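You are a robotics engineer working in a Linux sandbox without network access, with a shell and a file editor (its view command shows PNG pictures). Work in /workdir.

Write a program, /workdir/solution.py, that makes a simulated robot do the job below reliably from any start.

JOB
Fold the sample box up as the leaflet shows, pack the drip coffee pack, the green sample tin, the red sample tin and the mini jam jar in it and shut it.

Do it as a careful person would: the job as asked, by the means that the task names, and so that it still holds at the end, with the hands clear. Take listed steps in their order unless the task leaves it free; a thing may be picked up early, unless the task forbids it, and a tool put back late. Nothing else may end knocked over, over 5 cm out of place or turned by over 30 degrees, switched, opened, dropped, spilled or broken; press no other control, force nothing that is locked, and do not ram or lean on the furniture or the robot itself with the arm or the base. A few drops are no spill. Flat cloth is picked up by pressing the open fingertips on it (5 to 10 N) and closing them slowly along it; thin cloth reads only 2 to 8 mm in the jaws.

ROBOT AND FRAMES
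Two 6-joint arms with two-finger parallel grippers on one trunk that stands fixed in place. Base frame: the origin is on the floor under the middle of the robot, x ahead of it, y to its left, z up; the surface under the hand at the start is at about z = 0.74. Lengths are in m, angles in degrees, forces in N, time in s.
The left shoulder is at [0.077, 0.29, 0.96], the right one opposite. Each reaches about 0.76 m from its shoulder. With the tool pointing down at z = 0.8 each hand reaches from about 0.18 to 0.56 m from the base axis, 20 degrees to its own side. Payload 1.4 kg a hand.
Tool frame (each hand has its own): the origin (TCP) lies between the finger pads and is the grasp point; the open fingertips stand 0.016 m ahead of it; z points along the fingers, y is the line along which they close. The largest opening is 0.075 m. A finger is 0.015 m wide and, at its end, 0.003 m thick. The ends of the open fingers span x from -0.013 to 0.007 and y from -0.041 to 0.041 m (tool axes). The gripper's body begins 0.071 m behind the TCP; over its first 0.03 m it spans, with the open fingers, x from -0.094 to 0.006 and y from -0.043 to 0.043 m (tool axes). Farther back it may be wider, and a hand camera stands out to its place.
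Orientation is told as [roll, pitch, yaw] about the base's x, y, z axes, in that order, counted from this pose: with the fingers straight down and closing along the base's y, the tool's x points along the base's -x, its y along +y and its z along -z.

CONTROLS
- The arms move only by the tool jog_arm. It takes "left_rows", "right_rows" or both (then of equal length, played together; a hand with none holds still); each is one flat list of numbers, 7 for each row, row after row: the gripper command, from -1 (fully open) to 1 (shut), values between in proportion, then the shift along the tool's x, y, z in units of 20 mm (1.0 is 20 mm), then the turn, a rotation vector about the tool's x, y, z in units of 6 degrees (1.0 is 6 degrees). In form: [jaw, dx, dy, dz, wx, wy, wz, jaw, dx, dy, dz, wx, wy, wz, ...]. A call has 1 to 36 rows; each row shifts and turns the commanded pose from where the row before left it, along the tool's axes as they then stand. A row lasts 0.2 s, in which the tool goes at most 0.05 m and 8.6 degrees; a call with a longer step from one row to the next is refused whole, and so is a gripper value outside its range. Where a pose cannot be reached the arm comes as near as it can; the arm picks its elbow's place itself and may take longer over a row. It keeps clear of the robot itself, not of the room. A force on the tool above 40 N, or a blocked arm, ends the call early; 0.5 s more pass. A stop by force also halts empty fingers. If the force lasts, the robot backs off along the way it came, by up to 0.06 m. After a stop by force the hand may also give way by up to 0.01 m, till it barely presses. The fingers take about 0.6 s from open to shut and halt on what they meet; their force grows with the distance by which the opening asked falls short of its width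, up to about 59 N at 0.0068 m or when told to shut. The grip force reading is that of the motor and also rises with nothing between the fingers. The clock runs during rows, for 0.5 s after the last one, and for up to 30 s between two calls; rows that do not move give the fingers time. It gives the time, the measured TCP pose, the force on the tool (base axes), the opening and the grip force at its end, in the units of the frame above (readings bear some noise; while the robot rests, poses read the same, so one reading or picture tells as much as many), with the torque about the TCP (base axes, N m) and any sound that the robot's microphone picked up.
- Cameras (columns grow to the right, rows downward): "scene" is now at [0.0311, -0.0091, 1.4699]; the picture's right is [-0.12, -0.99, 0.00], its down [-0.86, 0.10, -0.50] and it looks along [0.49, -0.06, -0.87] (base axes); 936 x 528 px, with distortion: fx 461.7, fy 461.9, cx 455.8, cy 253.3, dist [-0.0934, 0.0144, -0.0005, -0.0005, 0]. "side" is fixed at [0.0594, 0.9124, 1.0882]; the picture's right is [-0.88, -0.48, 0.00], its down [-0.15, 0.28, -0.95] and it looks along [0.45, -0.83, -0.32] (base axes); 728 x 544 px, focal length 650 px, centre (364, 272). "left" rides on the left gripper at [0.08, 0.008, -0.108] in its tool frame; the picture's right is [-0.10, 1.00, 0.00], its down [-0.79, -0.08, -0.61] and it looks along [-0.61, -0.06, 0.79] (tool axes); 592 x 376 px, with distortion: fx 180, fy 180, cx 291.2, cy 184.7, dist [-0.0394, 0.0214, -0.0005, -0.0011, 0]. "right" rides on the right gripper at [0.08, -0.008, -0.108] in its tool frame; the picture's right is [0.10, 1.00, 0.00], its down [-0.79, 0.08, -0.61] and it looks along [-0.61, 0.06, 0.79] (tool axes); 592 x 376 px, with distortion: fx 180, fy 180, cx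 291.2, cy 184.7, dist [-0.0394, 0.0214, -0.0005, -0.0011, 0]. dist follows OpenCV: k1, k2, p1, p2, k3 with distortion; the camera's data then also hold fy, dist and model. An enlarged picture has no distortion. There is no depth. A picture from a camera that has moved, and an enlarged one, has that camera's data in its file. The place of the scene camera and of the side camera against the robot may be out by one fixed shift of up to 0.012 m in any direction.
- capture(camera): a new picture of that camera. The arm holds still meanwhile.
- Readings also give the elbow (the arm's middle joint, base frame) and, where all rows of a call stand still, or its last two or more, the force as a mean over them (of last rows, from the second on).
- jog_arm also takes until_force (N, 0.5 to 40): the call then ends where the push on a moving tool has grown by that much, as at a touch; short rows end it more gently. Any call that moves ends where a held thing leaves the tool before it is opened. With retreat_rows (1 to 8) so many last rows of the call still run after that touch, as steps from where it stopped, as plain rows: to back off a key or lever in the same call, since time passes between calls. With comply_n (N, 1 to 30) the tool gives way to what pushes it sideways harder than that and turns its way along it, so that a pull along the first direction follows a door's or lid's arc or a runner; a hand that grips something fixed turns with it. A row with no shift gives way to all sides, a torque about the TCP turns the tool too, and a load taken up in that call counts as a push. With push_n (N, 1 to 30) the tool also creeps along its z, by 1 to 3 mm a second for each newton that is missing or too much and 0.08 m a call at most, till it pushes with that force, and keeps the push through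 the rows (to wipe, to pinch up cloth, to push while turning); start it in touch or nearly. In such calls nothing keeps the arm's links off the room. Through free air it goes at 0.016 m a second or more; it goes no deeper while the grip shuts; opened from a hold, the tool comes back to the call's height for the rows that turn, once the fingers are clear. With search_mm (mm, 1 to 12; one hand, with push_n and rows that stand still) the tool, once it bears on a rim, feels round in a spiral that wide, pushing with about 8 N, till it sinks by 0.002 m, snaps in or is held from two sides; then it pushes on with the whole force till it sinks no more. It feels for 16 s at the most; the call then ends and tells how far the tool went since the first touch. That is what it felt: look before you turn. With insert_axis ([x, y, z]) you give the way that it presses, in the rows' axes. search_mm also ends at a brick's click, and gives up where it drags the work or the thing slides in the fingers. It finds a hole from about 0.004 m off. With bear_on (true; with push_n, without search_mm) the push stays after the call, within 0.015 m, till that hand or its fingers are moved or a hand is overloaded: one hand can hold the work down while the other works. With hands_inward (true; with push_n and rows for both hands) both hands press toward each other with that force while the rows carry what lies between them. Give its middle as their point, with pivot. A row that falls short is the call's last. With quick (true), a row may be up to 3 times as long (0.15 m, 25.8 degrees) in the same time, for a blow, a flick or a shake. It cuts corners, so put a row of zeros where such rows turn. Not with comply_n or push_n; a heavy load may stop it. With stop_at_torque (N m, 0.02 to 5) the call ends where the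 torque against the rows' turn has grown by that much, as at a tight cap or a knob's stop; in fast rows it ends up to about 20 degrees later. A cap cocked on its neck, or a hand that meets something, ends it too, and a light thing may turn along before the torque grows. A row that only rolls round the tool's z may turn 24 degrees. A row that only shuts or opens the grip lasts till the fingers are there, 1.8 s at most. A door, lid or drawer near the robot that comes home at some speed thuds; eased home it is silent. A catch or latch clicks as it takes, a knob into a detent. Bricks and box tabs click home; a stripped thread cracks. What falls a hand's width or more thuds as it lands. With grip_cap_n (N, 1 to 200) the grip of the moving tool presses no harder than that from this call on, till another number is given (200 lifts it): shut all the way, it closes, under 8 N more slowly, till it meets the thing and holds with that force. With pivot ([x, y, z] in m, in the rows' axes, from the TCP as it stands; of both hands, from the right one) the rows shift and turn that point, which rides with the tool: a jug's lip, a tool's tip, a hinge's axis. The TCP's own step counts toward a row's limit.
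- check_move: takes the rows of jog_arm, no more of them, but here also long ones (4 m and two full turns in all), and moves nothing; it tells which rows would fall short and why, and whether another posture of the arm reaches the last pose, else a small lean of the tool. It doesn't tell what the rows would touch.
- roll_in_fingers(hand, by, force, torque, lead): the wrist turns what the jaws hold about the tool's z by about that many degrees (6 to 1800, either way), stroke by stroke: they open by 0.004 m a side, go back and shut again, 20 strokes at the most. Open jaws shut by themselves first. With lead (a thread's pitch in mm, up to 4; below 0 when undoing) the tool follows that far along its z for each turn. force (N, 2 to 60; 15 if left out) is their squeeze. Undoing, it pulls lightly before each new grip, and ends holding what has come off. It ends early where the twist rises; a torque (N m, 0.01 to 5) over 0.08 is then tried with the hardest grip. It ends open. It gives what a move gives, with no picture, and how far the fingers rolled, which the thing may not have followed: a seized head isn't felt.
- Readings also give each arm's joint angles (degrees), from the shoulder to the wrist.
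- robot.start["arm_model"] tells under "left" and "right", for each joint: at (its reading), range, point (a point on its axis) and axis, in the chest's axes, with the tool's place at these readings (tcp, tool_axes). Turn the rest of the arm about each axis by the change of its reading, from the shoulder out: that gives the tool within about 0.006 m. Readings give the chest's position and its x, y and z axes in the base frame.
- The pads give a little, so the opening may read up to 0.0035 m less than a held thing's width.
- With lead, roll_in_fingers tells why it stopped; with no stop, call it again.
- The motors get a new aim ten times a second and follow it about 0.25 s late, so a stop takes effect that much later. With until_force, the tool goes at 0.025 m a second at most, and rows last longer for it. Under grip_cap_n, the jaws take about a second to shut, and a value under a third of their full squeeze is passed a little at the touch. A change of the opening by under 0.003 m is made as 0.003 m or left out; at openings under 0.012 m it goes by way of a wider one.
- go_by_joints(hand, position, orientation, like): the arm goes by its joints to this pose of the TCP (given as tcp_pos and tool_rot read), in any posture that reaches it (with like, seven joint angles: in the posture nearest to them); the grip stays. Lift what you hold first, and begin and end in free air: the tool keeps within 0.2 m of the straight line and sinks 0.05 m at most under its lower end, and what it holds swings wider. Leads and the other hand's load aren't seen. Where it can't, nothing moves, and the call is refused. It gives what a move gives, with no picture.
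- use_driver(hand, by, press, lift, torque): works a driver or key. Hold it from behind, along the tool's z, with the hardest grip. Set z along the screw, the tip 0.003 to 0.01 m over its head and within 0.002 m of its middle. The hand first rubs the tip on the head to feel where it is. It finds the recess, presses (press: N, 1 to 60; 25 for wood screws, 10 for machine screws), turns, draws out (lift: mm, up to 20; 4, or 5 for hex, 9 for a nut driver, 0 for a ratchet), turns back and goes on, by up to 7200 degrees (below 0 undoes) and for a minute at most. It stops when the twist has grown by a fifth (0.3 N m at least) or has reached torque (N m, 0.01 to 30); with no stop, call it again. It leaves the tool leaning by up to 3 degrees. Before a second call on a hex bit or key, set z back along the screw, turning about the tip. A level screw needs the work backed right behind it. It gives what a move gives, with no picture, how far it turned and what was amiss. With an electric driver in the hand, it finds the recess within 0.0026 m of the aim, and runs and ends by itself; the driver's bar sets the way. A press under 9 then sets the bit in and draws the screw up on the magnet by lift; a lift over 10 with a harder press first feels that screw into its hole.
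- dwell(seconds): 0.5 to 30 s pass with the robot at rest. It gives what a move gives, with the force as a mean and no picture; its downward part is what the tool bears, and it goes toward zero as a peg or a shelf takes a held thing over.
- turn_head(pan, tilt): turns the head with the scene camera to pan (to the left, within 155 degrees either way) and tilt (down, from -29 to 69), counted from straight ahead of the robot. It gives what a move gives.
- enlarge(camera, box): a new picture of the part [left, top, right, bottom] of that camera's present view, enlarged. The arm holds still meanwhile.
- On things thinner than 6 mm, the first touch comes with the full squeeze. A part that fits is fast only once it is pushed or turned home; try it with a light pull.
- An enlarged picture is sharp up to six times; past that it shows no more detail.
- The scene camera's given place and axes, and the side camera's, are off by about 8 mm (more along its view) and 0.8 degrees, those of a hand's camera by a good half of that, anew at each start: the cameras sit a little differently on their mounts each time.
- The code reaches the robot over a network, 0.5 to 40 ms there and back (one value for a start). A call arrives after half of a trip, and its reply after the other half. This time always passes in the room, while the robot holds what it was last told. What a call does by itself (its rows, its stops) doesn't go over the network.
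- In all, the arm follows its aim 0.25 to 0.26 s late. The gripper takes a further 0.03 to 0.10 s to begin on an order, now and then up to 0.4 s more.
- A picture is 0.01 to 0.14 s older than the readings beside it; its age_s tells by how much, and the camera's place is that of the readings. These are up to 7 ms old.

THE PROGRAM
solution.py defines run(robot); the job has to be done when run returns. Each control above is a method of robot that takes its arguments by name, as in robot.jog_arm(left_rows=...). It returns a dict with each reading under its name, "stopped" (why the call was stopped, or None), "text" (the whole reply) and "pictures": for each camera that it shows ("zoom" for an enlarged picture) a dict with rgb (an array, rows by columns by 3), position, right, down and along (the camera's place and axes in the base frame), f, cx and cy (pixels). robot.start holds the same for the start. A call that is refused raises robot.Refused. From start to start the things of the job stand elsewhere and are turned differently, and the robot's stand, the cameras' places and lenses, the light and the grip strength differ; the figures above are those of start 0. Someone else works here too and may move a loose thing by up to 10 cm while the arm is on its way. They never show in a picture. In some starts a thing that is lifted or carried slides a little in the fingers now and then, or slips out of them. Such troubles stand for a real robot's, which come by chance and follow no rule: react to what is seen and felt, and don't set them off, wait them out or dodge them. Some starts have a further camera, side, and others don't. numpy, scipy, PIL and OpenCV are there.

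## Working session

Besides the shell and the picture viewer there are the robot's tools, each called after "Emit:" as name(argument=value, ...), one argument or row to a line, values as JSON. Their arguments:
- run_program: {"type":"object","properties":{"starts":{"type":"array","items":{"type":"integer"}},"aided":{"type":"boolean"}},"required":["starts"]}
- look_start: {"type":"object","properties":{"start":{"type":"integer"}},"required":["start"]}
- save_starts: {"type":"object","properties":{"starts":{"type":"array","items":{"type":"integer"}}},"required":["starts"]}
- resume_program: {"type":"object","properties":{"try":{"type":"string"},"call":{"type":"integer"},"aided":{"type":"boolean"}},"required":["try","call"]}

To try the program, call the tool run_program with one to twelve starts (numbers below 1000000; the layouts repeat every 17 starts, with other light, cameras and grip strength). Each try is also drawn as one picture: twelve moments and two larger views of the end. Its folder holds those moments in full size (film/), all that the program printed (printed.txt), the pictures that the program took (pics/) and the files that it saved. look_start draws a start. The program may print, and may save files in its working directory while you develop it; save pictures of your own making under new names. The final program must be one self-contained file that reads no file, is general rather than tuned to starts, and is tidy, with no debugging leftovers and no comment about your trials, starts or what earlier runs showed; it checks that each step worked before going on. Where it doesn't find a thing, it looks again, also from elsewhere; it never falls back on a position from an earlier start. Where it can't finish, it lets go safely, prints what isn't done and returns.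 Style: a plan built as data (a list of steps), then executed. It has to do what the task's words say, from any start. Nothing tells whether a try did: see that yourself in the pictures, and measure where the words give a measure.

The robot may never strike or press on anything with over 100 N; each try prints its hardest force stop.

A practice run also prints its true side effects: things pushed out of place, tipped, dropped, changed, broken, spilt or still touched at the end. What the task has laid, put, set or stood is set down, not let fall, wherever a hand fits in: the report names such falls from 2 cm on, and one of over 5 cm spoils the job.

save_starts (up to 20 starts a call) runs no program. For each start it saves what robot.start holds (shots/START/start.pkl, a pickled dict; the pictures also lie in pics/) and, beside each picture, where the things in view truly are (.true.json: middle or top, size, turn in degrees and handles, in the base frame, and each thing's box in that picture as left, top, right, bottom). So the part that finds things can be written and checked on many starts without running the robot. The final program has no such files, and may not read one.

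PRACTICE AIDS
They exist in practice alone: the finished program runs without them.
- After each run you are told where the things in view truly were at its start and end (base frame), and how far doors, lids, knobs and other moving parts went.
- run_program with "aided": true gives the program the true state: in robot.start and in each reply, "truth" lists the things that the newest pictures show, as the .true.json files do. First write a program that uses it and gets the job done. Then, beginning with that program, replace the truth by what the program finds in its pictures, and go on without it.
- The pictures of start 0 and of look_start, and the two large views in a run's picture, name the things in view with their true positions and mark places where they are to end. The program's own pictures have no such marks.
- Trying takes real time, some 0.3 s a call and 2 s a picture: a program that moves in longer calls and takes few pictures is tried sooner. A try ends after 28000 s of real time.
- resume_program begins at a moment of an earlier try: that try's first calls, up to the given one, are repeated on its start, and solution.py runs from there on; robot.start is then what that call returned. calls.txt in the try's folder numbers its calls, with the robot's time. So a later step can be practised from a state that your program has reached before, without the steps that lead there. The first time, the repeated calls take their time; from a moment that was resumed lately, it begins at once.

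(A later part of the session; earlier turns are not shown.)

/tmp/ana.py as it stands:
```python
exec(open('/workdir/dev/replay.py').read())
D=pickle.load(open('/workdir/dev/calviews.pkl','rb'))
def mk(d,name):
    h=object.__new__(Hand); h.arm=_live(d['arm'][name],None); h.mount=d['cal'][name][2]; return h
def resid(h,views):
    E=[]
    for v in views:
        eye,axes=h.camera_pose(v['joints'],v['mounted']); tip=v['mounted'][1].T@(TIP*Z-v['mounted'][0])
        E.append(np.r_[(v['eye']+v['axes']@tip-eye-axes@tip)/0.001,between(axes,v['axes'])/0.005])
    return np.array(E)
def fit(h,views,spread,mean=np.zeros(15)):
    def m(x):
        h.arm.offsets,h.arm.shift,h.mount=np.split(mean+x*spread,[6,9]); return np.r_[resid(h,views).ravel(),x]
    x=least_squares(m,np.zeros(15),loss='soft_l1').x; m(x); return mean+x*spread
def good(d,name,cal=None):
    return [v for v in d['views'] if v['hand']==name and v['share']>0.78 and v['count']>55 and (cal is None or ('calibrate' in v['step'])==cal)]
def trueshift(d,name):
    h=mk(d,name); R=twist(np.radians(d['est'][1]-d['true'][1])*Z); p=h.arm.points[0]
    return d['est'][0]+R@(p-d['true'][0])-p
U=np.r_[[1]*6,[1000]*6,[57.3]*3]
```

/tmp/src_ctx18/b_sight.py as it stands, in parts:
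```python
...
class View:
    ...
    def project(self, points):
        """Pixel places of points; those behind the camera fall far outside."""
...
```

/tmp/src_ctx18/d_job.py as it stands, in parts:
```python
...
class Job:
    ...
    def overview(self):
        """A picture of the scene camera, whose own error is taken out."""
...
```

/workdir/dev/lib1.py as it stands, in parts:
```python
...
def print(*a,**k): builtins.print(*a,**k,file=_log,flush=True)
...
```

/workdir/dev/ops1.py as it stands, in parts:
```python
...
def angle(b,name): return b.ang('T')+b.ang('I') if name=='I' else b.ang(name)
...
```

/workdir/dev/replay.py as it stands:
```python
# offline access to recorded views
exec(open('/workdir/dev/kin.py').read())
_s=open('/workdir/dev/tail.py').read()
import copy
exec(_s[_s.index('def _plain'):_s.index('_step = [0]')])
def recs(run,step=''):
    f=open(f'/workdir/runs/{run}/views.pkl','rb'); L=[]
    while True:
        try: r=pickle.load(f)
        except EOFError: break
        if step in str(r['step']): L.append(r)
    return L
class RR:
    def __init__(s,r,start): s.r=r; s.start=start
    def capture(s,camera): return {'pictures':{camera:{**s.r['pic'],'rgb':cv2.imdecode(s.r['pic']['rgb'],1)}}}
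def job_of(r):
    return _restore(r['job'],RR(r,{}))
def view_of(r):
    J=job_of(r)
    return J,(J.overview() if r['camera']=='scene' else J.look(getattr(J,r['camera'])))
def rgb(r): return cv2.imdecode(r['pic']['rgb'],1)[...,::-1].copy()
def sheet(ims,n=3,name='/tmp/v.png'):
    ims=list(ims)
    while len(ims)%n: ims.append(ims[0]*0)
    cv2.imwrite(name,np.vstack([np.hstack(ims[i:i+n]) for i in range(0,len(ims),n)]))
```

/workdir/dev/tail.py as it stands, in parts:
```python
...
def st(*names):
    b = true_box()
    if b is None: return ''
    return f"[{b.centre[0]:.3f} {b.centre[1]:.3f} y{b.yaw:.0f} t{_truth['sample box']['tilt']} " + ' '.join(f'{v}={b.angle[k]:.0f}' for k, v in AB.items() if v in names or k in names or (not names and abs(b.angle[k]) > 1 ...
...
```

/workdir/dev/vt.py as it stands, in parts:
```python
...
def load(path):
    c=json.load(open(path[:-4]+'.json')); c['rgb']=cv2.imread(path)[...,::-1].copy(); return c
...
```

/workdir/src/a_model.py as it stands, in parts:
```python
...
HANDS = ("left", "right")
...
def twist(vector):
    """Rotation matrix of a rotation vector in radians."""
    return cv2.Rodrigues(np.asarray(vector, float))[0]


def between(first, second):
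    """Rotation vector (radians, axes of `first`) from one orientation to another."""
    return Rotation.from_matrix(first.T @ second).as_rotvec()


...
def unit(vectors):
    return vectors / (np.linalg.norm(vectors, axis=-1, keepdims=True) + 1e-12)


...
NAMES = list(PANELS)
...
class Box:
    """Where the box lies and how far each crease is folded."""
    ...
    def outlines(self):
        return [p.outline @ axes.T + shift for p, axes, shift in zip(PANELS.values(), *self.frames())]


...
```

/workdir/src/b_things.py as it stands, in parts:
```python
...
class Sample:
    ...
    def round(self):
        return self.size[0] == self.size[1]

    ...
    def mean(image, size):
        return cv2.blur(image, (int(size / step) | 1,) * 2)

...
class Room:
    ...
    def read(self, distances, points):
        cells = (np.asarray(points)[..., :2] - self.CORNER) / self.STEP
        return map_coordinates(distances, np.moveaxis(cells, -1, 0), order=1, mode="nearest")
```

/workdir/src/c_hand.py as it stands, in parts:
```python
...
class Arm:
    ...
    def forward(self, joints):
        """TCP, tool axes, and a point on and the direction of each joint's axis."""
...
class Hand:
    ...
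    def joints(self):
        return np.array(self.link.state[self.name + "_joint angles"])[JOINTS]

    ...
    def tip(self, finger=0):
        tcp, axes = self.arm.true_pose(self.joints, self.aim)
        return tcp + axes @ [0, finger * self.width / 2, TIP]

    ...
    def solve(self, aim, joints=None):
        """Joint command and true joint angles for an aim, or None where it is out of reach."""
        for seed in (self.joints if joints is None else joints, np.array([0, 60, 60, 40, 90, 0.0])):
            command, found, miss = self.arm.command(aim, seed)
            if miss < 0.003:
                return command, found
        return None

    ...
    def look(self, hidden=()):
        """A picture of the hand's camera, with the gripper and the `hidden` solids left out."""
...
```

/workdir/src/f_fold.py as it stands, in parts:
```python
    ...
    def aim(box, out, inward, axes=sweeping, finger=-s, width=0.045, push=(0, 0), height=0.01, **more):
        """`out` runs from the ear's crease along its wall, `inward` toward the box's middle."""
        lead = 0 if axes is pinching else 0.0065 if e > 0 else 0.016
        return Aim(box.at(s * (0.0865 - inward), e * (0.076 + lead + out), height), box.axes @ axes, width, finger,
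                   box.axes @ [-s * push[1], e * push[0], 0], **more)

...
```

```bash
cd /workdir; cat > /tmp/a2.py <<'P'
exec(open('/tmp/ana.py').read())
import sys
d=[d for d in D if d['run']==sys.argv[1]][0]; name=sys.argv[2]
h=mk(d,name); R=twist(np.radians(d['est'][1]-d['true'][1])*Z)
print(d['cal'][name][0],d['cal'][name][1]*1000)
last=None
for v in [v for v in d['views'] if v['hand']==name]:
    if last is not None and np.abs(v['joints']-last).max()<6: continue
    last=v['joints']
    eye=d['true'][0]+R.T@(v['eye']-d['est'][0]); ax=R.T@v['axes']
    tool_ax=ax@v['mounted'][1].T@twist(h.mount[3:]).T; tcp=eye-tool_ax@(v['mounted'][0]+h.mount[:3])
    p,A,P,S=h.arm.forward(v['joints']); out=unit((P[3]-P[0])*[1,1,0]); F=np.c_[out,np.cross(Z,out),Z]
    print(v['step'][:14].ljust(14),v['joints'].round(),f"{v['share']:.2f}",(tcp-p)*1000,(tcp-p)@F*1000,np.degrees(tool_ax@between(A,tool_ax))@F)
P
python3 /tmp/a2.py 157_start104 left
```

```text
[-0.8 -1.8  1.3 -8.6 -0.5  3.4] [-40.7   1.3   0.5]
calibrate the  [ 20.  23. 101.  46.  93.  19.] 0.94 [-1.2 -7.6  7.3] [ 1.4 -7.6  7.3] [-1.3 -8.6  3.7]
calibrate the  [ 22.  33.  92.  62. 124.  22.] 0.99 [-5.6 -8.8 -5.5] [ -1.9 -10.2  -5.5] [ -0.6 -10.6   3.2]
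calibrate the  [ 18.  28. 104.  31.  62.  16.] 0.98 [-6.9 -5.1 11.4] [-5.  -6.9 11.4] [-1.1 -6.8  3.3]
calibrate the  [  8.  24. 101.  63. 100.  84.] 0.98 [ 3.1 -1.9  1.4] [ 3.4 -1.4  1.4] [-0.4 -9.3  3.8]
calibrate the  [ 24.  21. 114.  26. 102. -73.] 0.99 [-9.7 -5.9 12.9] [-6.4 -9.3 12.9] [-1.9 -8.8  3.4]
calibrate the  [  9.  27.  96.  62.  87. -56.] 0.99 [-3.2 -3.9 -0.7] [-2.6 -4.3 -0.7] [-0.1 -8.4  4. ]
lay the blank  [ 26.  54.  56.  76.  90. -95.] 0.99 [-6.4 -6.1  3. ] [-3.  -8.3  3. ] [ 0.  -8.   4.2]
lay the blank  [ 23.  31. 100.  58.  91. -98.] 1.00 [-5.7 -5.8  2.5] [-2.9 -7.6  2.5] [-0.1 -8.8  3.5]
fold the right [  26.   52.   63.   73.   90. -100.] 0.99 [-6.4 -4.4  2.5] [-3.8 -6.8  2.5] [-0.1 -8.3  3.4]
fold the right [  26.   44.   80.   65.   90. -105.] 0.98 [-5.1 -4.8  3.4] [-2.4 -6.5  3.4] [ 0.1 -8.3  3.7]
fold the right [15. 43. 79. 66. 90. 62.] 0.96 [ 1.  -3.   0.1] [ 1.7 -2.7  0.1] [-0.3 -8.5  4. ]
fold the right [  26.   48.   70.   70.   90. -100.] 0.95 [-6.5 -4.6  1.7] [-3.8 -7.   1.7] [-0.2 -8.2  4.5]
fold the right [  27.   59.   50.   79.   90. -100.] 0.90 [-2.7 -7.   3.6] [ 0.8 -7.5  3.6] [-0.2 -9.1  4.3]
fold the right [  26.   48.   72.   69.   90. -100.] 0.94 [-6.9 -4.6  4.3] [-4.2 -7.1  4.3] [-0.2 -8.8  3.6]
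fold the right [  26.   37.   86.   65.   90. -104.] 0.96 [-5.3 -5.9  2.4] [-2.3 -7.6  2.4] [-0.3 -8.5  3.7]
fold the right [  26.   49.   70.   70.   91. -100.] 0.94 [-6.4 -4.4  2.2] [-3.9 -6.8  2.2] [-0.2 -8.4  4.1]
fold the right [  26.   59.   50.   78.   90. -100.] 0.96 [-10.1  -3.2   3.3] [-7.6 -7.4  3.3] [-0.2 -8.8  3.8]
fold the right [  26.   50.   68.   71.   90. -100.] 0.99 [-7.  -4.1  2.8] [-4.5 -6.7  2.8] [-0.2 -8.5  3.8]
fold the right [  26.   56.   57.   76.   90. -100.] 0.97 [-9.5 -5.2  2.6] [-6.3 -8.9  2.6] [-0.2 -8.4  3.3]
set the box st [  26.   44.   78.   67.   91. -102.] 0.95 [-7.  -5.1  3.4] [-4.1 -7.6  3.4] [-0.4 -8.7  3.5]
set the box st [ 22.  56.  58.  75.  91. -72.] 0.94 [-9.3 -4.4 -0.7] [-7.  -7.5 -0.7] [-0.3 -8.8  3.9]
fold the left  [ 25.  14. 124.  44.  77. -68.] 0.98 [-4.8 -7.8  2.2] [-1.  -9.1  2.2] [-0.1 -7.6  3.7]
fold the back  [-4. 50. 68. 77. 91. 82.] 0.91 [ 0.3  6.7 -3.2] [ 0.7  6.6 -3.2] [ 0.3 -8.9  3.8]
fold the back  [ -7.   6. 135.  42.  90.  79.] 0.91 [5.1 5.2 4.4] [5.7 4.5 4.4] [-0.1 -8.4  3.6]
fold the front [ 12.  28. 105.  39.  86.  10.] 0.92 [-0.1 -7.4  5.7] [ 1.5 -7.3  5.7] [-0.7 -8.1  4.1]
crease the wal [37. 40. 83. 56. 97. 33.] 0.80 [ -5.9 -16.6   1.3] [  5.3 -16.8   1.3] [-0.6 -8.6  3.3]
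close the fron [ 13.  28. 104.  39.  86.  11.] 0.87 [ 0.2 -6.1  6.8] [ 1.6 -5.9  6.8] [-0.7 -8.4  3.8]
set the box fo [12. 46. 74. 68. 91. 98.] 0.81 [ 1.3  0.3 -1.7] [ 1.2  0.5 -1.7] [-1.2 -7.   4.3]
set the box fo [ 25.  58.  54.  77.  90. 104.] 0.80 [-3.3 -4.8 -2.4] [-0.9 -5.8 -2.4] [-1.3 -7.2  3.8]
check the back [13. 33. 97. 60. 91. 92.] 0.94 [ 2.7 -6.8  3.3] [ 4.2 -6.   3.3] [ 0.7 -8.9  2.9]
fold the flap  [ -7.  32.  96.  50.  88. -17.] 0.95 [2.1 3.5 1.3] [2.5 3.3 1.3] [-1.1 -8.5  3. ]
fold the right [ 10.  49.  70.  70.  90. -90.] 0.95 [-6.5 -3.   1.4] [-5.9 -4.1  1.4] [ 0.2 -8.4  3.8]
fold the right [ 11.  42.  79.  68.  91. -87.] 0.95 [-4.3 -4.3 -0.6] [-3.4 -5.  -0.6] [ 0.  -8.4  3.2]
fold the right [ 49.  28. 105.  56.  90. -48.] 0.59 [-13.1 -14.7  -8.6] [  2.6 -19.5  -8.6] [ 0.4 -9.6  3.1]
fold the right [ 11.  41.  83.  65.  90. -87.] 0.95 [-4.2 -3.  -0. ] [-3.5 -3.8 -0. ] [-0.1 -8.4  3.4]
fold the right [ 50.  28. 104.  56.  90. -48.] 0.56 [-14.  -15.3  -8.8] [  2.6 -20.6  -8.8] [ 0.8 -9.4  3.2]
fold the right [ 11.  41.  83.  64.  90. -86.] 0.95 [-4.2 -2.8 -0.4] [-3.6 -3.5 -0.4] [-0.  -8.2  3.4]
fold the right [ 50.  28. 104.  56.  90. -48.] 0.54 [-14.8 -17.   -8.8] [  3.4 -22.3  -8.8] [ 0.6 -9.6  2.9]
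```

```bash
cd /workdir; cat > /tmp/a3.py <<'P'
exec(open('/tmp/ana.py').read())
from multiprocessing import Pool
M=[0.005]*3+[0.01]*3; M2=[0.004]*3+[0.005]*3
PR={'old':np.r_[[3.0]*6,0.015,0.015,0.005,M],
 'a':np.r_[1,0.5,0.5,3,1.5,2.5,0.025,0.01,0.004,M],
 'b':np.r_[1,0.25,0.25,3,1.5,2.5,0.025,0.01,0.004,M],
 'c':np.r_[1,0.15,0.15,4,1.5,2.5,0.025,0.01,0.004,M],
 'd':np.r_[1,0.15,0.15,4,1.5,2.5,0.025,0.01,0.004,M2],
 'e':np.r_[1,0.05,0.05,4,1.5,2.5,0.025,0.01,0.004,M]}
def one(d):
    o={}
    for name in HANDS:
        h=mk(d,name); C=good(d,name,True); V=good(d,name,False)
        keep=[]
        for v in V:
            if not keep or np.abs(v['joints']-keep[-1]['joints']).max()>6: keep.append(v)
        for k,s in PR.items():
            x=fit(h,C,s); o[name,k]=(resid(h,keep),x,resid(h,C),[v['step'] for v in keep])
    return o
with Pool(2) as p: O=p.map(one,D)
pickle.dump(O,open('/tmp/O.pkl','wb'))
for name in HANDS:
    for k in PR:
        E=np.vstack([o[name,k][0] for o in O if len(o[name,k][0])]); C=np.vstack([o[name,k][2] for o in O]); n=np.linalg.norm(E[:,:3],axis=1)
        print(name,k.ljust(4),'mean',E[:,:3].mean(0),'rms',np.sqrt((E**2).mean(0)),np.percentile(n,[50,90,99]),'cal',np.sqrt((C**2).mean(0))[:3],'74:',[np.sqrt((o[name,k][0]**2).mean(0))[:3] for d,o in zip(D,O) if d['run']=='157_start74'][0])
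P
time OMP_NUM_THREADS=1 python3 /tmp/a3.py
```

```text
left old  mean [-1.2 -0.2 -1.7] rms [2.8 1.9 2.9 1.5 1.9 1.6] [ 3.3  6.5 12.2] cal [0.5 0.9 0.6] 74: [4.4 1.7 2.3]
left a    mean [-0.6 -0.1 -0.9] rms [2.1 2.2 2.1 1.5 1.8 1.6] [2.9 5.2 9.4] cal [0.5 1.1 0.6] 74: [3.4 1.9 1.4]
left b    mean [-0.4 -0.  -0.5] rms [2.1 2.3 1.8 1.5 1.8 1.6] [2.8 5.  8.7] cal [0.6 1.2 0.6] 74: [3.2 2.1 1.1]
left c    mean [-0.4 -0.  -0.3] rms [2.  2.3 1.8 1.5 1.8 1.5] [2.8 5.  8.5] cal [0.6 1.2 0.7] 74: [3.1 2.1 1. ]
left d    mean [-0.4 -0.  -0.3] rms [2.  2.3 1.8 1.5 1.8 1.5] [2.8 5.  8.5] cal [0.6 1.2 0.7] 74: [3.1 2.1 1. ]
left e    mean [-0.3 -0.  -0.2] rms [2.  2.3 1.7 1.5 1.8 1.5] [2.8 5.  8.4] cal [0.6 1.2 0.7] 74: [3.1 2.1 1. ]
right old  mean [ 0.8 -1.4  0.1] rms [2.9 2.2 2.2 1.1 1.4 2. ] [ 3.   5.4 13.3] cal [0.6 0.6 0.6] 74: [4.5 2.1 2.3]
right a    mean [ 0.7 -1.1  0.2] rms [2.7 2.  2.  1.1 1.4 1.9] [ 2.6  4.6 13.5] cal [0.7 0.7 0.7] 74: [4.3 1.9 1.9]
right b    mean [ 0.7 -1.   0.3] rms [2.7 1.9 1.9 1.1 1.4 1.9] [ 2.5  4.5 13.6] cal [0.7 0.7 0.7] 74: [4.3 2.  1.8]
right c    mean [ 0.7 -1.   0.3] rms [2.7 1.9 1.9 1.1 1.4 1.9] [ 2.5  4.5 13.6] cal [0.7 0.7 0.7] 74: [4.3 2.  1.8]
right d    mean [ 0.7 -1.   0.3] rms [2.7 1.9 1.9 1.1 1.4 1.9] [ 2.5  4.4 13.6] cal [0.7 0.7 0.7] 74: [4.4 2.  1.8]
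right e    mean [ 0.7 -0.9  0.3] rms [2.7 1.9 1.9 1.1 1.4 1.9] [ 2.5  4.5 13.6] cal [0.7 0.7 0.8] 74: [4.3 2.  1.8]
real	1m52.216s
user	3m41.615s
sys	0m0.068s
```

```bash
cd /workdir; cat dev/views.py; python3 dev/views.py 157_start104 "right wing" 10 14
```

```text
import pickle,sys,cv2,numpy as np
run,step=sys.argv[1],sys.argv[2]
f=open(f'/workdir/runs/{run}/views.pkl','rb'); L=[]
while True:
    try: r=pickle.load(f)
    except EOFError: break
    if 'pic' in r and step in str(r['step']): L.append(r)
sel=L[int(sys.argv[3]):int(sys.argv[4])] if len(sys.argv)>3 else L
print(len(L),[(r['camera'],round(r['job'][1]['time_s'])) for r in sel])
ims=[cv2.resize(cv2.imdecode(r['pic']['rgb'],1)[...,::-1],(640,380)) for r in sel]
while len(ims)%2: ims.append(ims[0]*0)
cv2.imwrite('/tmp/v.png',np.vstack([np.hstack(ims[i:i+2]) for i in range(0,len(ims),2)]))
47 [('scene', 817), ('left', 817), ('scene', 818), ('left', 818)]
```

View /tmp/v.png

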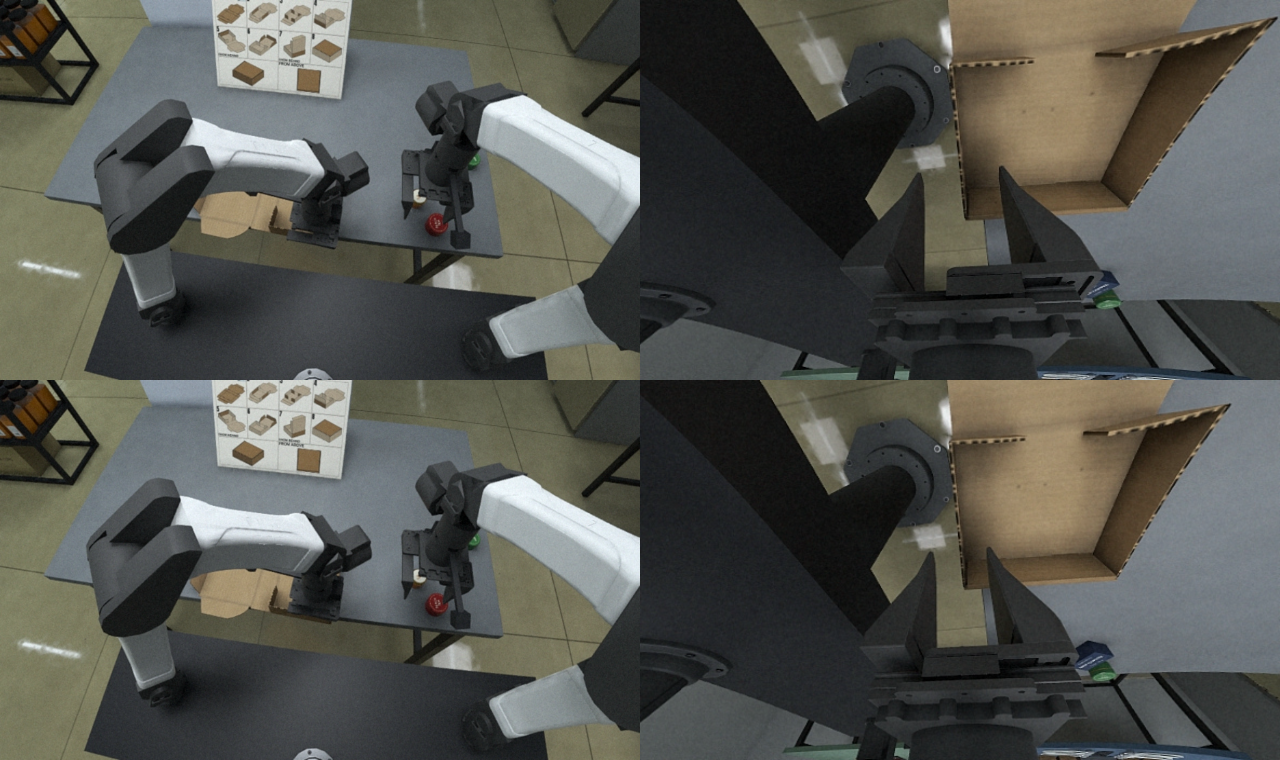

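```bash
cd /workdir; cat > /tmp/a4.py <<'P'
exec(open('/tmp/ana.py').read())
for run in ('157_start74','157_start104','157_start63'):
    S=pickle.load(open(f'/workdir/runs/{run}/steps.pkl','rb')); st=S[3]['job'][1]; print(run,st['chest position'],st['chest axes'])
d=[d for d in D if d['run']=='157_start74'][0]
for name in HANDS:
    h=mk(d,name); C=good(d,name,True); V=[v for v in d['views'] if v['hand']==name]
    keep=[]
    for v in V:
        if not keep or np.abs(v['joints']-keep[-1]['joints']).max()>6: keep.append(v)
    E0=resid(h,keep)
    x=fit(h,C,np.r_[1,0.2,0.2,4,1.5,2.5,0.025,0.01,0.004,[0.004]*3,[0.006]*3]); print(x*U); E=resid(h,keep)
    for v,e0,e in list(zip(keep,E0,E))[:24]: print(v['step'][:18].ljust(18),v['joints'].round(),f"{v['share']:.2f}",e0[:3],e[:3],e[3:]*0.286)
P
python3 /tmp/a4.py
```

```text
157_start74 [0.0002, 0.0, 0.96] [[1.0, -0.0002, 0.0], [0.0002, 1.0, 0.0], [0.0, 0.0, 1.0]]
157_start104 [0.0, 0.0001, 0.9601] [[1.0, -0.0001, 0.0], [0.0001, 1.0, 0.0], [0.0, 0.0, 1.0]]
157_start63 [-0.0002, -0.0, 0.96] [[1.0, -0.0001, 0.0], [0.0001, 1.0, 0.0], [0.0, 0.0, 1.0]]
[ 0.3 -0.1  0.   3.7  0.6  0.9 -9.8 -2.6 -0.6  1.   1.6 -4.7 -0.5  0.2 -0. ]
calibrate the left [  3.  18. 107.  44.  90.   2.] 0.98 [-0.4  0.5 -0.3] [-0.4  1.1 -0.3] [ 0.1 -0.  -0.1]
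calibrate the left [  6.  19. 113.  32. 120.   6.] 0.99 [ 0.8 -0.5 -0.7] [ 0.7  0.5 -0.5] [-0.1  0.1 -0.1]
calibrate the left [  0.  19. 115.  27.  54.  -0.] 1.00 [ 0.2 -0.4 -0.3] [ 0.1 -0.2 -0.2] [-0.1  0.3  0.3]
calibrate the left [-12.  16. 111.  46.  98.  67.] 1.00 [0.3 0.3 0.3] [-0.2 -0.6  0. ] [ 0.3 -0.1 -0.1]
calibrate the left [ 11.  38.  82.  78.  75. -80.] 1.00 [-0.2  2.   0.1] [0.9 2.6 1.5] [ 0.2  0.1 -0.1]
calibrate the left [  5.   9. 129.   8.  92. -86.] 0.99 [ 0.  -1.2  0.4] [-0.3 -0.9 -0.1] [-0.1 -0.   0.2]
calibrate the left [-11.  20. 105.  49.  85. -72.] 1.00 [-0.8 -0.2  0.1] [-0.4 -1.3  0.2] [-0.  -0.1  0.1]
lay the blank out  [ 15.  27. 103.  46.  89. -62.] 1.00 [-0.6  0.1  0.4] [-0.1  1.4  1.2] [ 0.1 -0.  -0. ]
lay the blank out  [ 28.  40.  84.  52.  89. -49.] 1.00 [-1.   0.3 -1. ] [0.8 2.3 0.8] [ 0.2 -0.3  0.4]
fold the right wal [ 20.  57.  54.  65.  89. -58.] 1.00 [-5.5  0.5 -1. ] [-2.5  1.3  1.9] [ 0.1 -0.4  0.7]
fold the right wal [ 20.  60.  48.  68.  90. -59.] 1.00 [-4.5  1.6 -2.7] [-1.2  2.3  0.4] [ 0.2 -0.4  0.4]
fold the right wal [ 20.  66.  35.  74.  90. -61.] 0.02 [ 0.1  3.9 -3.6] [ 4.1  4.3 -0.2] [0.6 0.1 0.5]
fold the right wal [ 20.  67.  28.  74.  90. -61.] 0.54 [-12.2  10.1  -3.3] [-8.  10.5  0.2] [ 1.3 -1.9  0.7]
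fold the right wal [ 22.  58.  52.  66.  90. -59.] 0.99 [-5.8  0.8 -1.7] [-2.6  1.6  1.3] [ 0.1 -0.3  0.7]
fold the right wal [ 19.  66.  34.  74.  90. -61.] 0.31 [-13.1   8.9   1.4] [-9.1  9.3  4.8] [ 2.  -1.7 -0.7]
fold the right wal [ 22.  58.  53.  66.  90. -59.] 0.98 [-7.  -0.1 -2.2] [-3.9  0.8  0.8] [ 0.1 -0.2  0.6]
set the box straig [ 24.  54.  59.  63.  90. -67.] 0.99 [-3.9  3.1 -2.9] [-1.1  4.1 -0.1] [-0.1  0.3 -0.4]
fold the left wall [ 28.  14. 122.  32.  76. -61.] 0.98 [0.6 1.3 0.8] [1.1 3.9 0.4] [ 0.4  0.3 -0. ]
fold the back ears [-3. 48. 70. 64. 89. 87.] 0.92 [-3.2  1.1 -1.5] [-1.9  1.2  0.9] [-0.2 -0.2 -0.3]
fold the back ears [ -4.   4. 135.  31.  89.  86.] 0.90 [ 3.3 -1.3  2.5] [ 2.2 -1.5  1.1] [-0.3  0.1  0.2]
fold the front ear [ 14.  28. 104.  28.  86.  16.] 0.92 [ 0.9 -3.3 -1. ] [ 1.3 -1.6 -0. ] [-0.4  0.7  0.3]
crease the wall to [39. 41. 82. 44. 96. 37.] 0.95 [-2.4 -2.8 -3.7] [-0.2  0.3 -1.7] [-0.4  0.4  0.5]
crease the wall to [42. 49. 69. 50. 96. 41.] 0.92 [-1.9  0.7 -2.8] [ 1.   3.6 -0.3] [-0.3  0.1  0.4]
close the front wa [ 16.  28. 104.  28.  86.  16.] 0.92 [ 0.4  0.5 -0.9] [0.9 2.2 0.1] [-0.7  0.4  0.2]
[-0.9 -0.2 -0.   4.9 -1.4 -0.2 -6.  -2.3  1.3  2.9  2.9  0.5 -0.1 -0.1 -0. ]
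calibrate the righ [ 51.  47.  62.  54. 101.  34.] 0.97 [-0.7  0.8  0.3] [-0.5  0.8  0.8] [ 0.1  0.1 -0.1]
calibrate the righ [ 43.  26. 119. -22.  83.  58.] 0.92 [ 0.5 -1.1 -0. ] [ 0.4 -0.7 -0.9] [-0.5  0.   0.2]
calibrate the righ [ 53.  49.  59.  63. 117.  50.] 0.93 [ 0.1 -0.5  0.6] [ 0.4 -0.7  1.2] [ 0.  -0.1 -0. ]
calibrate the righ [ 50.  41.  78.  28.  69. -36.] 1.00 [-1.   0.5 -0.7] [-0.9  0.4 -0.5] [-0.1  0.  -0.2]
calibrate the righ [ 58.  28.  99.  16.  93. -37.] 0.96 [ 0.8 -0.  -0.3] [ 1.1 -0.8 -1.1] [-0.  -0.   0.1]
calibrate the righ [ 49.  36.  81.  47. 101.  91.] 0.95 [-0.   0.4  0.7] [-0.   0.3  0.5] [ 0.3  0.1 -0. ]
calibrate the righ [42. 45. 70. 36. 69. -4.] 0.96 [-0.2  0.2 -0.5] [-0.4  0.6  0.1] [-0.1 -0.   0. ]
fold the back ears [ 37.  37.  89.  31.  69. -51.] 0.97 [-0.1  0.4 -0.3] [-0.8  0.7 -0.4] [ 0.  -0.1  0.1]
fold the front ear [ 33.  67.  35.  60.  63. -54.] 0.84 [-8.9 -3.8 -4.3] [-8.5 -2.8 -2.8] [0.1 0.5 0.5]
fold the front ear [ 48.  27. 109.  13.  76. -39.] 0.00 [-1.8  0.5  0.9] [-2.1  0.3 -0.2] [-0.2  0.1 -0.1]
close the front wa [ 20.  23. 128. -13.  55.  38.] 0.91 [-0.4  1.1 -1. ] [-1.5  2.6 -2.1] [-1.2 -0.4  0.6]
```

```bash
cd /workdir; cat > /tmp/a5.py <<'P'
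exec(open('/tmp/ana.py').read())
import sys
def tbox(T):
    t=T['sample box']; b=Box(t['centre'],t['yaw'])
    for k in NAMES[1:]: b.angle[k]=T.get(k,{}).get('now',0.)
    return b
run='157_start74'; d=[d for d in D if d['run']==run][0]; R=twist(np.radians(d['est'][1]-d['true'][1])*Z)
ims=[]
for r in recs(run,'right wall'):
    if r.get('camera')!='left': continue
    J=job_of(r); h=J.left
    if h.joints[2]>50 and ims: continue
    v=J.look(h); t=tbox(r['truth']); box=Box(d['est'][0]+R@(t.centre-d['true'][0]),t.yaw+d['est'][1]-d['true'][1],t.angle)
    im=rgb(r)
    for o in box.outlines(): cv2.polylines(im,[v.project(o).round().astype(np.int32)],True,(0,255,0),1)
    p,A=h.reading; f=h.arm.forward(h.joints)
    print(round(J.link.state['time_s']),h.joints,(p-f[0])*1000,np.degrees(between(A,f[1])),r['pic'].get('age_s'),(h.tip()-h.aim.tip)*1000)
    ims.append(im)
sheet(ims[:6],2)
P
python3 /tmp/a5.py
```

```text
169 [ 19.9  56.6  53.8  65.2  89.3 -58.2] [-0.2 -0.1  0.2] [ 0. -0.  0.] 0.026 [ 0.1 -0.7  2.7]
206 [ 19.5  60.4  47.7  67.6  89.7 -58.8] [-0.1 -0.1  0.5] [ 0.1  0.  -0. ] 0.03 [ 0.9  1.6 -1.7]
218 [ 19.8  60.2  48.7  67.3  89.7 -59. ] [-0.   0.3 -0.1] [-0.  -0.   0.1] 0.038 [-1.7  2.5 -4.2]
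230 [ 20.1  60.8  46.3  68.6  89.9 -58.8] [-0.4 -0.  -0.2] [-0.   0.1 -0. ] 0.049 [0.9 0.8 1.2]
244 [ 20.4  60.1  49.   67.   89.9 -58.7] [-0.1 -0.1  0. ] [ 0. -0. -0.] 0.023 [-1.2  0.8 -4.6]
256 [ 19.5  65.6  34.6  73.5  89.8 -60.8] [0.  0.5 0.6] [ 0.1 -0.   0.1] 0.03 [ 3.7 -2.3 11.2]
259 [ 19.5  67.1  28.   73.7  89.8 -60.8] [-0.2  0.5  0.5] [ 0.1 -0.  -0. ] 0.044 [24.8 -9.8  7.1]
293 [ 19.3  66.   34.4  73.5  89.8 -61. ] [-0.3  0.1 -0.2] [ 0.1 -0.   0.1] 0.024 [ 3.7 -1.8  8.7]
296 [ 19.3  66.6  30.   74.7  89.8 -61. ] [-0.5  0.6 -0. ] [-0.  -0.1 -0. ] 0.031 [14.3 -5.6  2.5]
```

View /tmp/v.png

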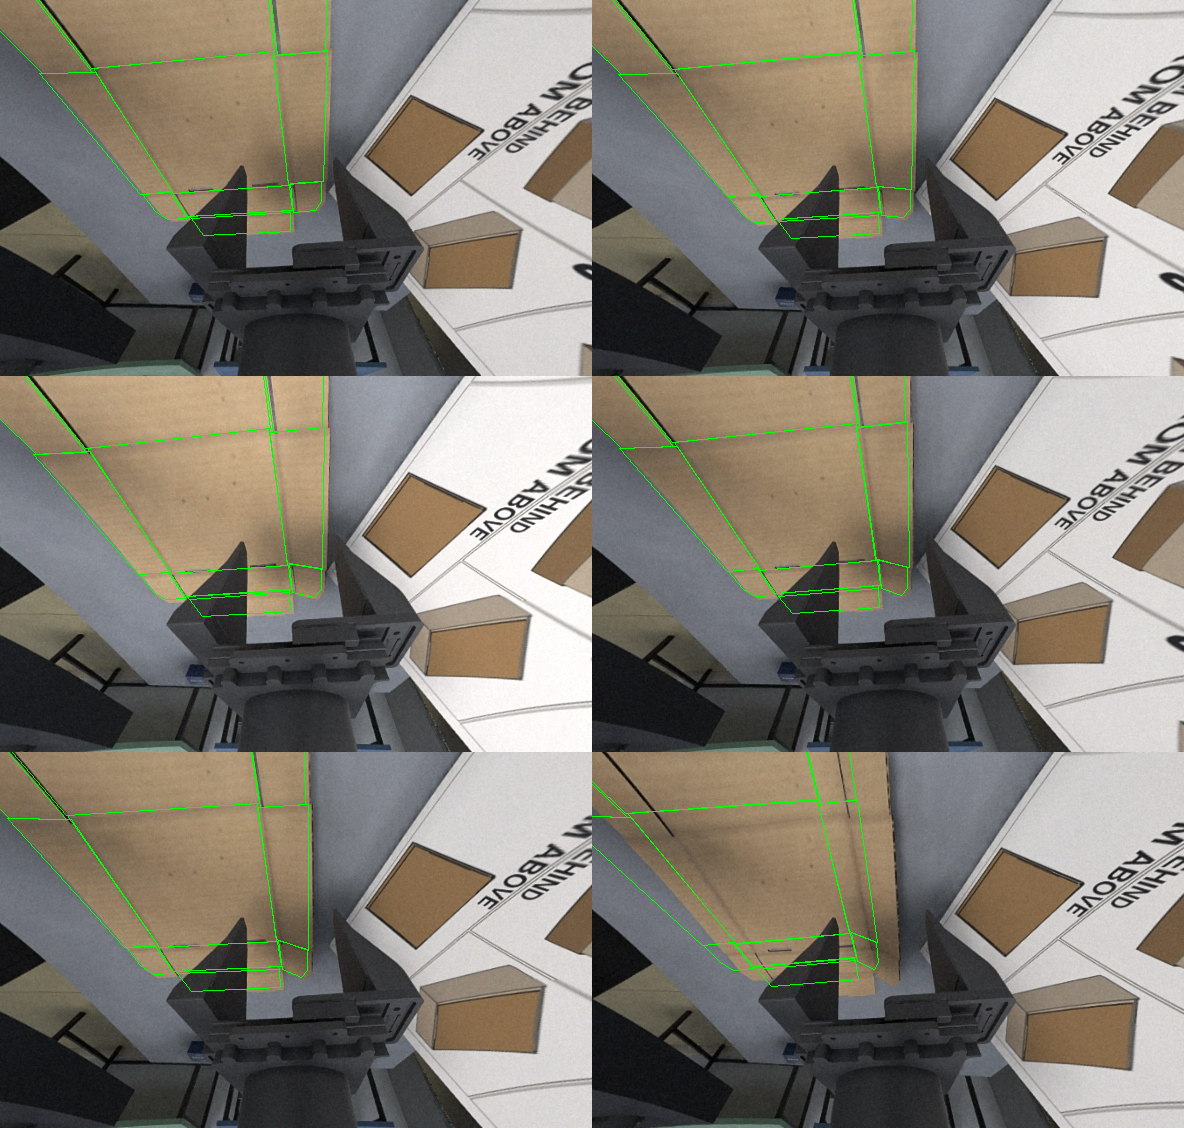

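```bash
cd /workdir; cat > /tmp/a6.py <<'P'
exec(open('/tmp/ana.py').read())
run='157_start74'; ims=[]
for r in recs(run,'right wall'):
    if r.get('camera')!='scene': continue
    J=job_of(r); h=J.left; t=J.link.state['time_s']
    if not 240<t<275: continue
    v=J.overview(); im=rgb(r)
    tcp,A,P,S=h.arm.forward(h.joints+h.arm.offsets); pts=np.r_[P,[tcp]]+h.arm.shift
    px=v.project(pts).round().astype(np.int32); cv2.polylines(im,[px],False,(0,255,0),1)
    for p in px: cv2.circle(im,tuple(p),3,(0,0,255),-1)
    s=J.link.state; print(round(t),h.joints,h.solve(h.aim)[0],s['left_wrist_force'],s['left_ft_torque'],s['left_elbow'],P[2]*1000,s['left_tcp_pos'],h.target[0]*1000,s['stopped'])
    ims.append(im[30:430,130:630])
sheet(ims[:4],2)
P
python3 /tmp/a6.py; sed -n '196,212p' runs/157_start74/calls.txt | cut -c1-200
```

```text
244 [ 20.4  60.1  49.   67.   89.9 -58.7] [ 20.3  60.   48.   67.9  89.5 -58.7] [1.3, -0.7, -0.2] [-0.01, -0.05, 0.01] [0.2927, 0.2131, 1.0917] [ 289.9  213.2 1097.3] [0.5358, 0.1628, 0.8267] [536.8 162.4 831.3] None
256 [ 19.5  65.6  34.6  73.5  89.8 -60.8] [ 19.3  68.2  32.1  75.6  89.5 -61.1] [-8.3, 2.9, 0.2] [0.01, -0.03, 0.01] [0.3049, 0.2129, 1.0692] [ 302.6  212.7 1075. ] [0.5605, 0.1634, 0.8439] [556.7 165.4 831.3] None
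259 [ 19.5  67.1  28.   73.7  89.8 -60.8] [ 19.3  69.8  24.5  81.6  89.5 -61.1] [-9.0, 3.7, -3.2] [-0.15, -0.43, -0.01] [0.3081, 0.2121, 1.063] [ 305.4  211.7 1068.7] [0.5801, 0.1564, 0.8611] [556.2 165.5 851.2] None
273 [ 21.5  58.2  51.5  65.9  90.  -59.3] [ 21.4  58.8  50.4  66.7  89.5 -59.4] [-2.3, 0.4, -0.2] [0.06, -0.02, 0.02] [0.2871, 0.2099, 1.099] [ 283.8  210.5 1104.7] [0.5307, 0.1551, 0.8316] [531.3 154.5 831.4] None
196 248.3 s jog_arm
197 250.2 s jog_arm
198 252.4 s jog_arm
199 254.9 s jog_arm
200 256.3 s jog_arm
201 256.3 s capture
202 256.4 s capture
203 258.7 s jog_arm
204 258.7 s capture
205 258.8 s capture
206 260.4 s jog_arm
207 261.5 s jog_arm
208 262.4 s jog_arm
209 263.3 s jog_arm
210 264.9 s jog_arm
211 266.8 s jog_arm
212 268.9 s jog_arm
```

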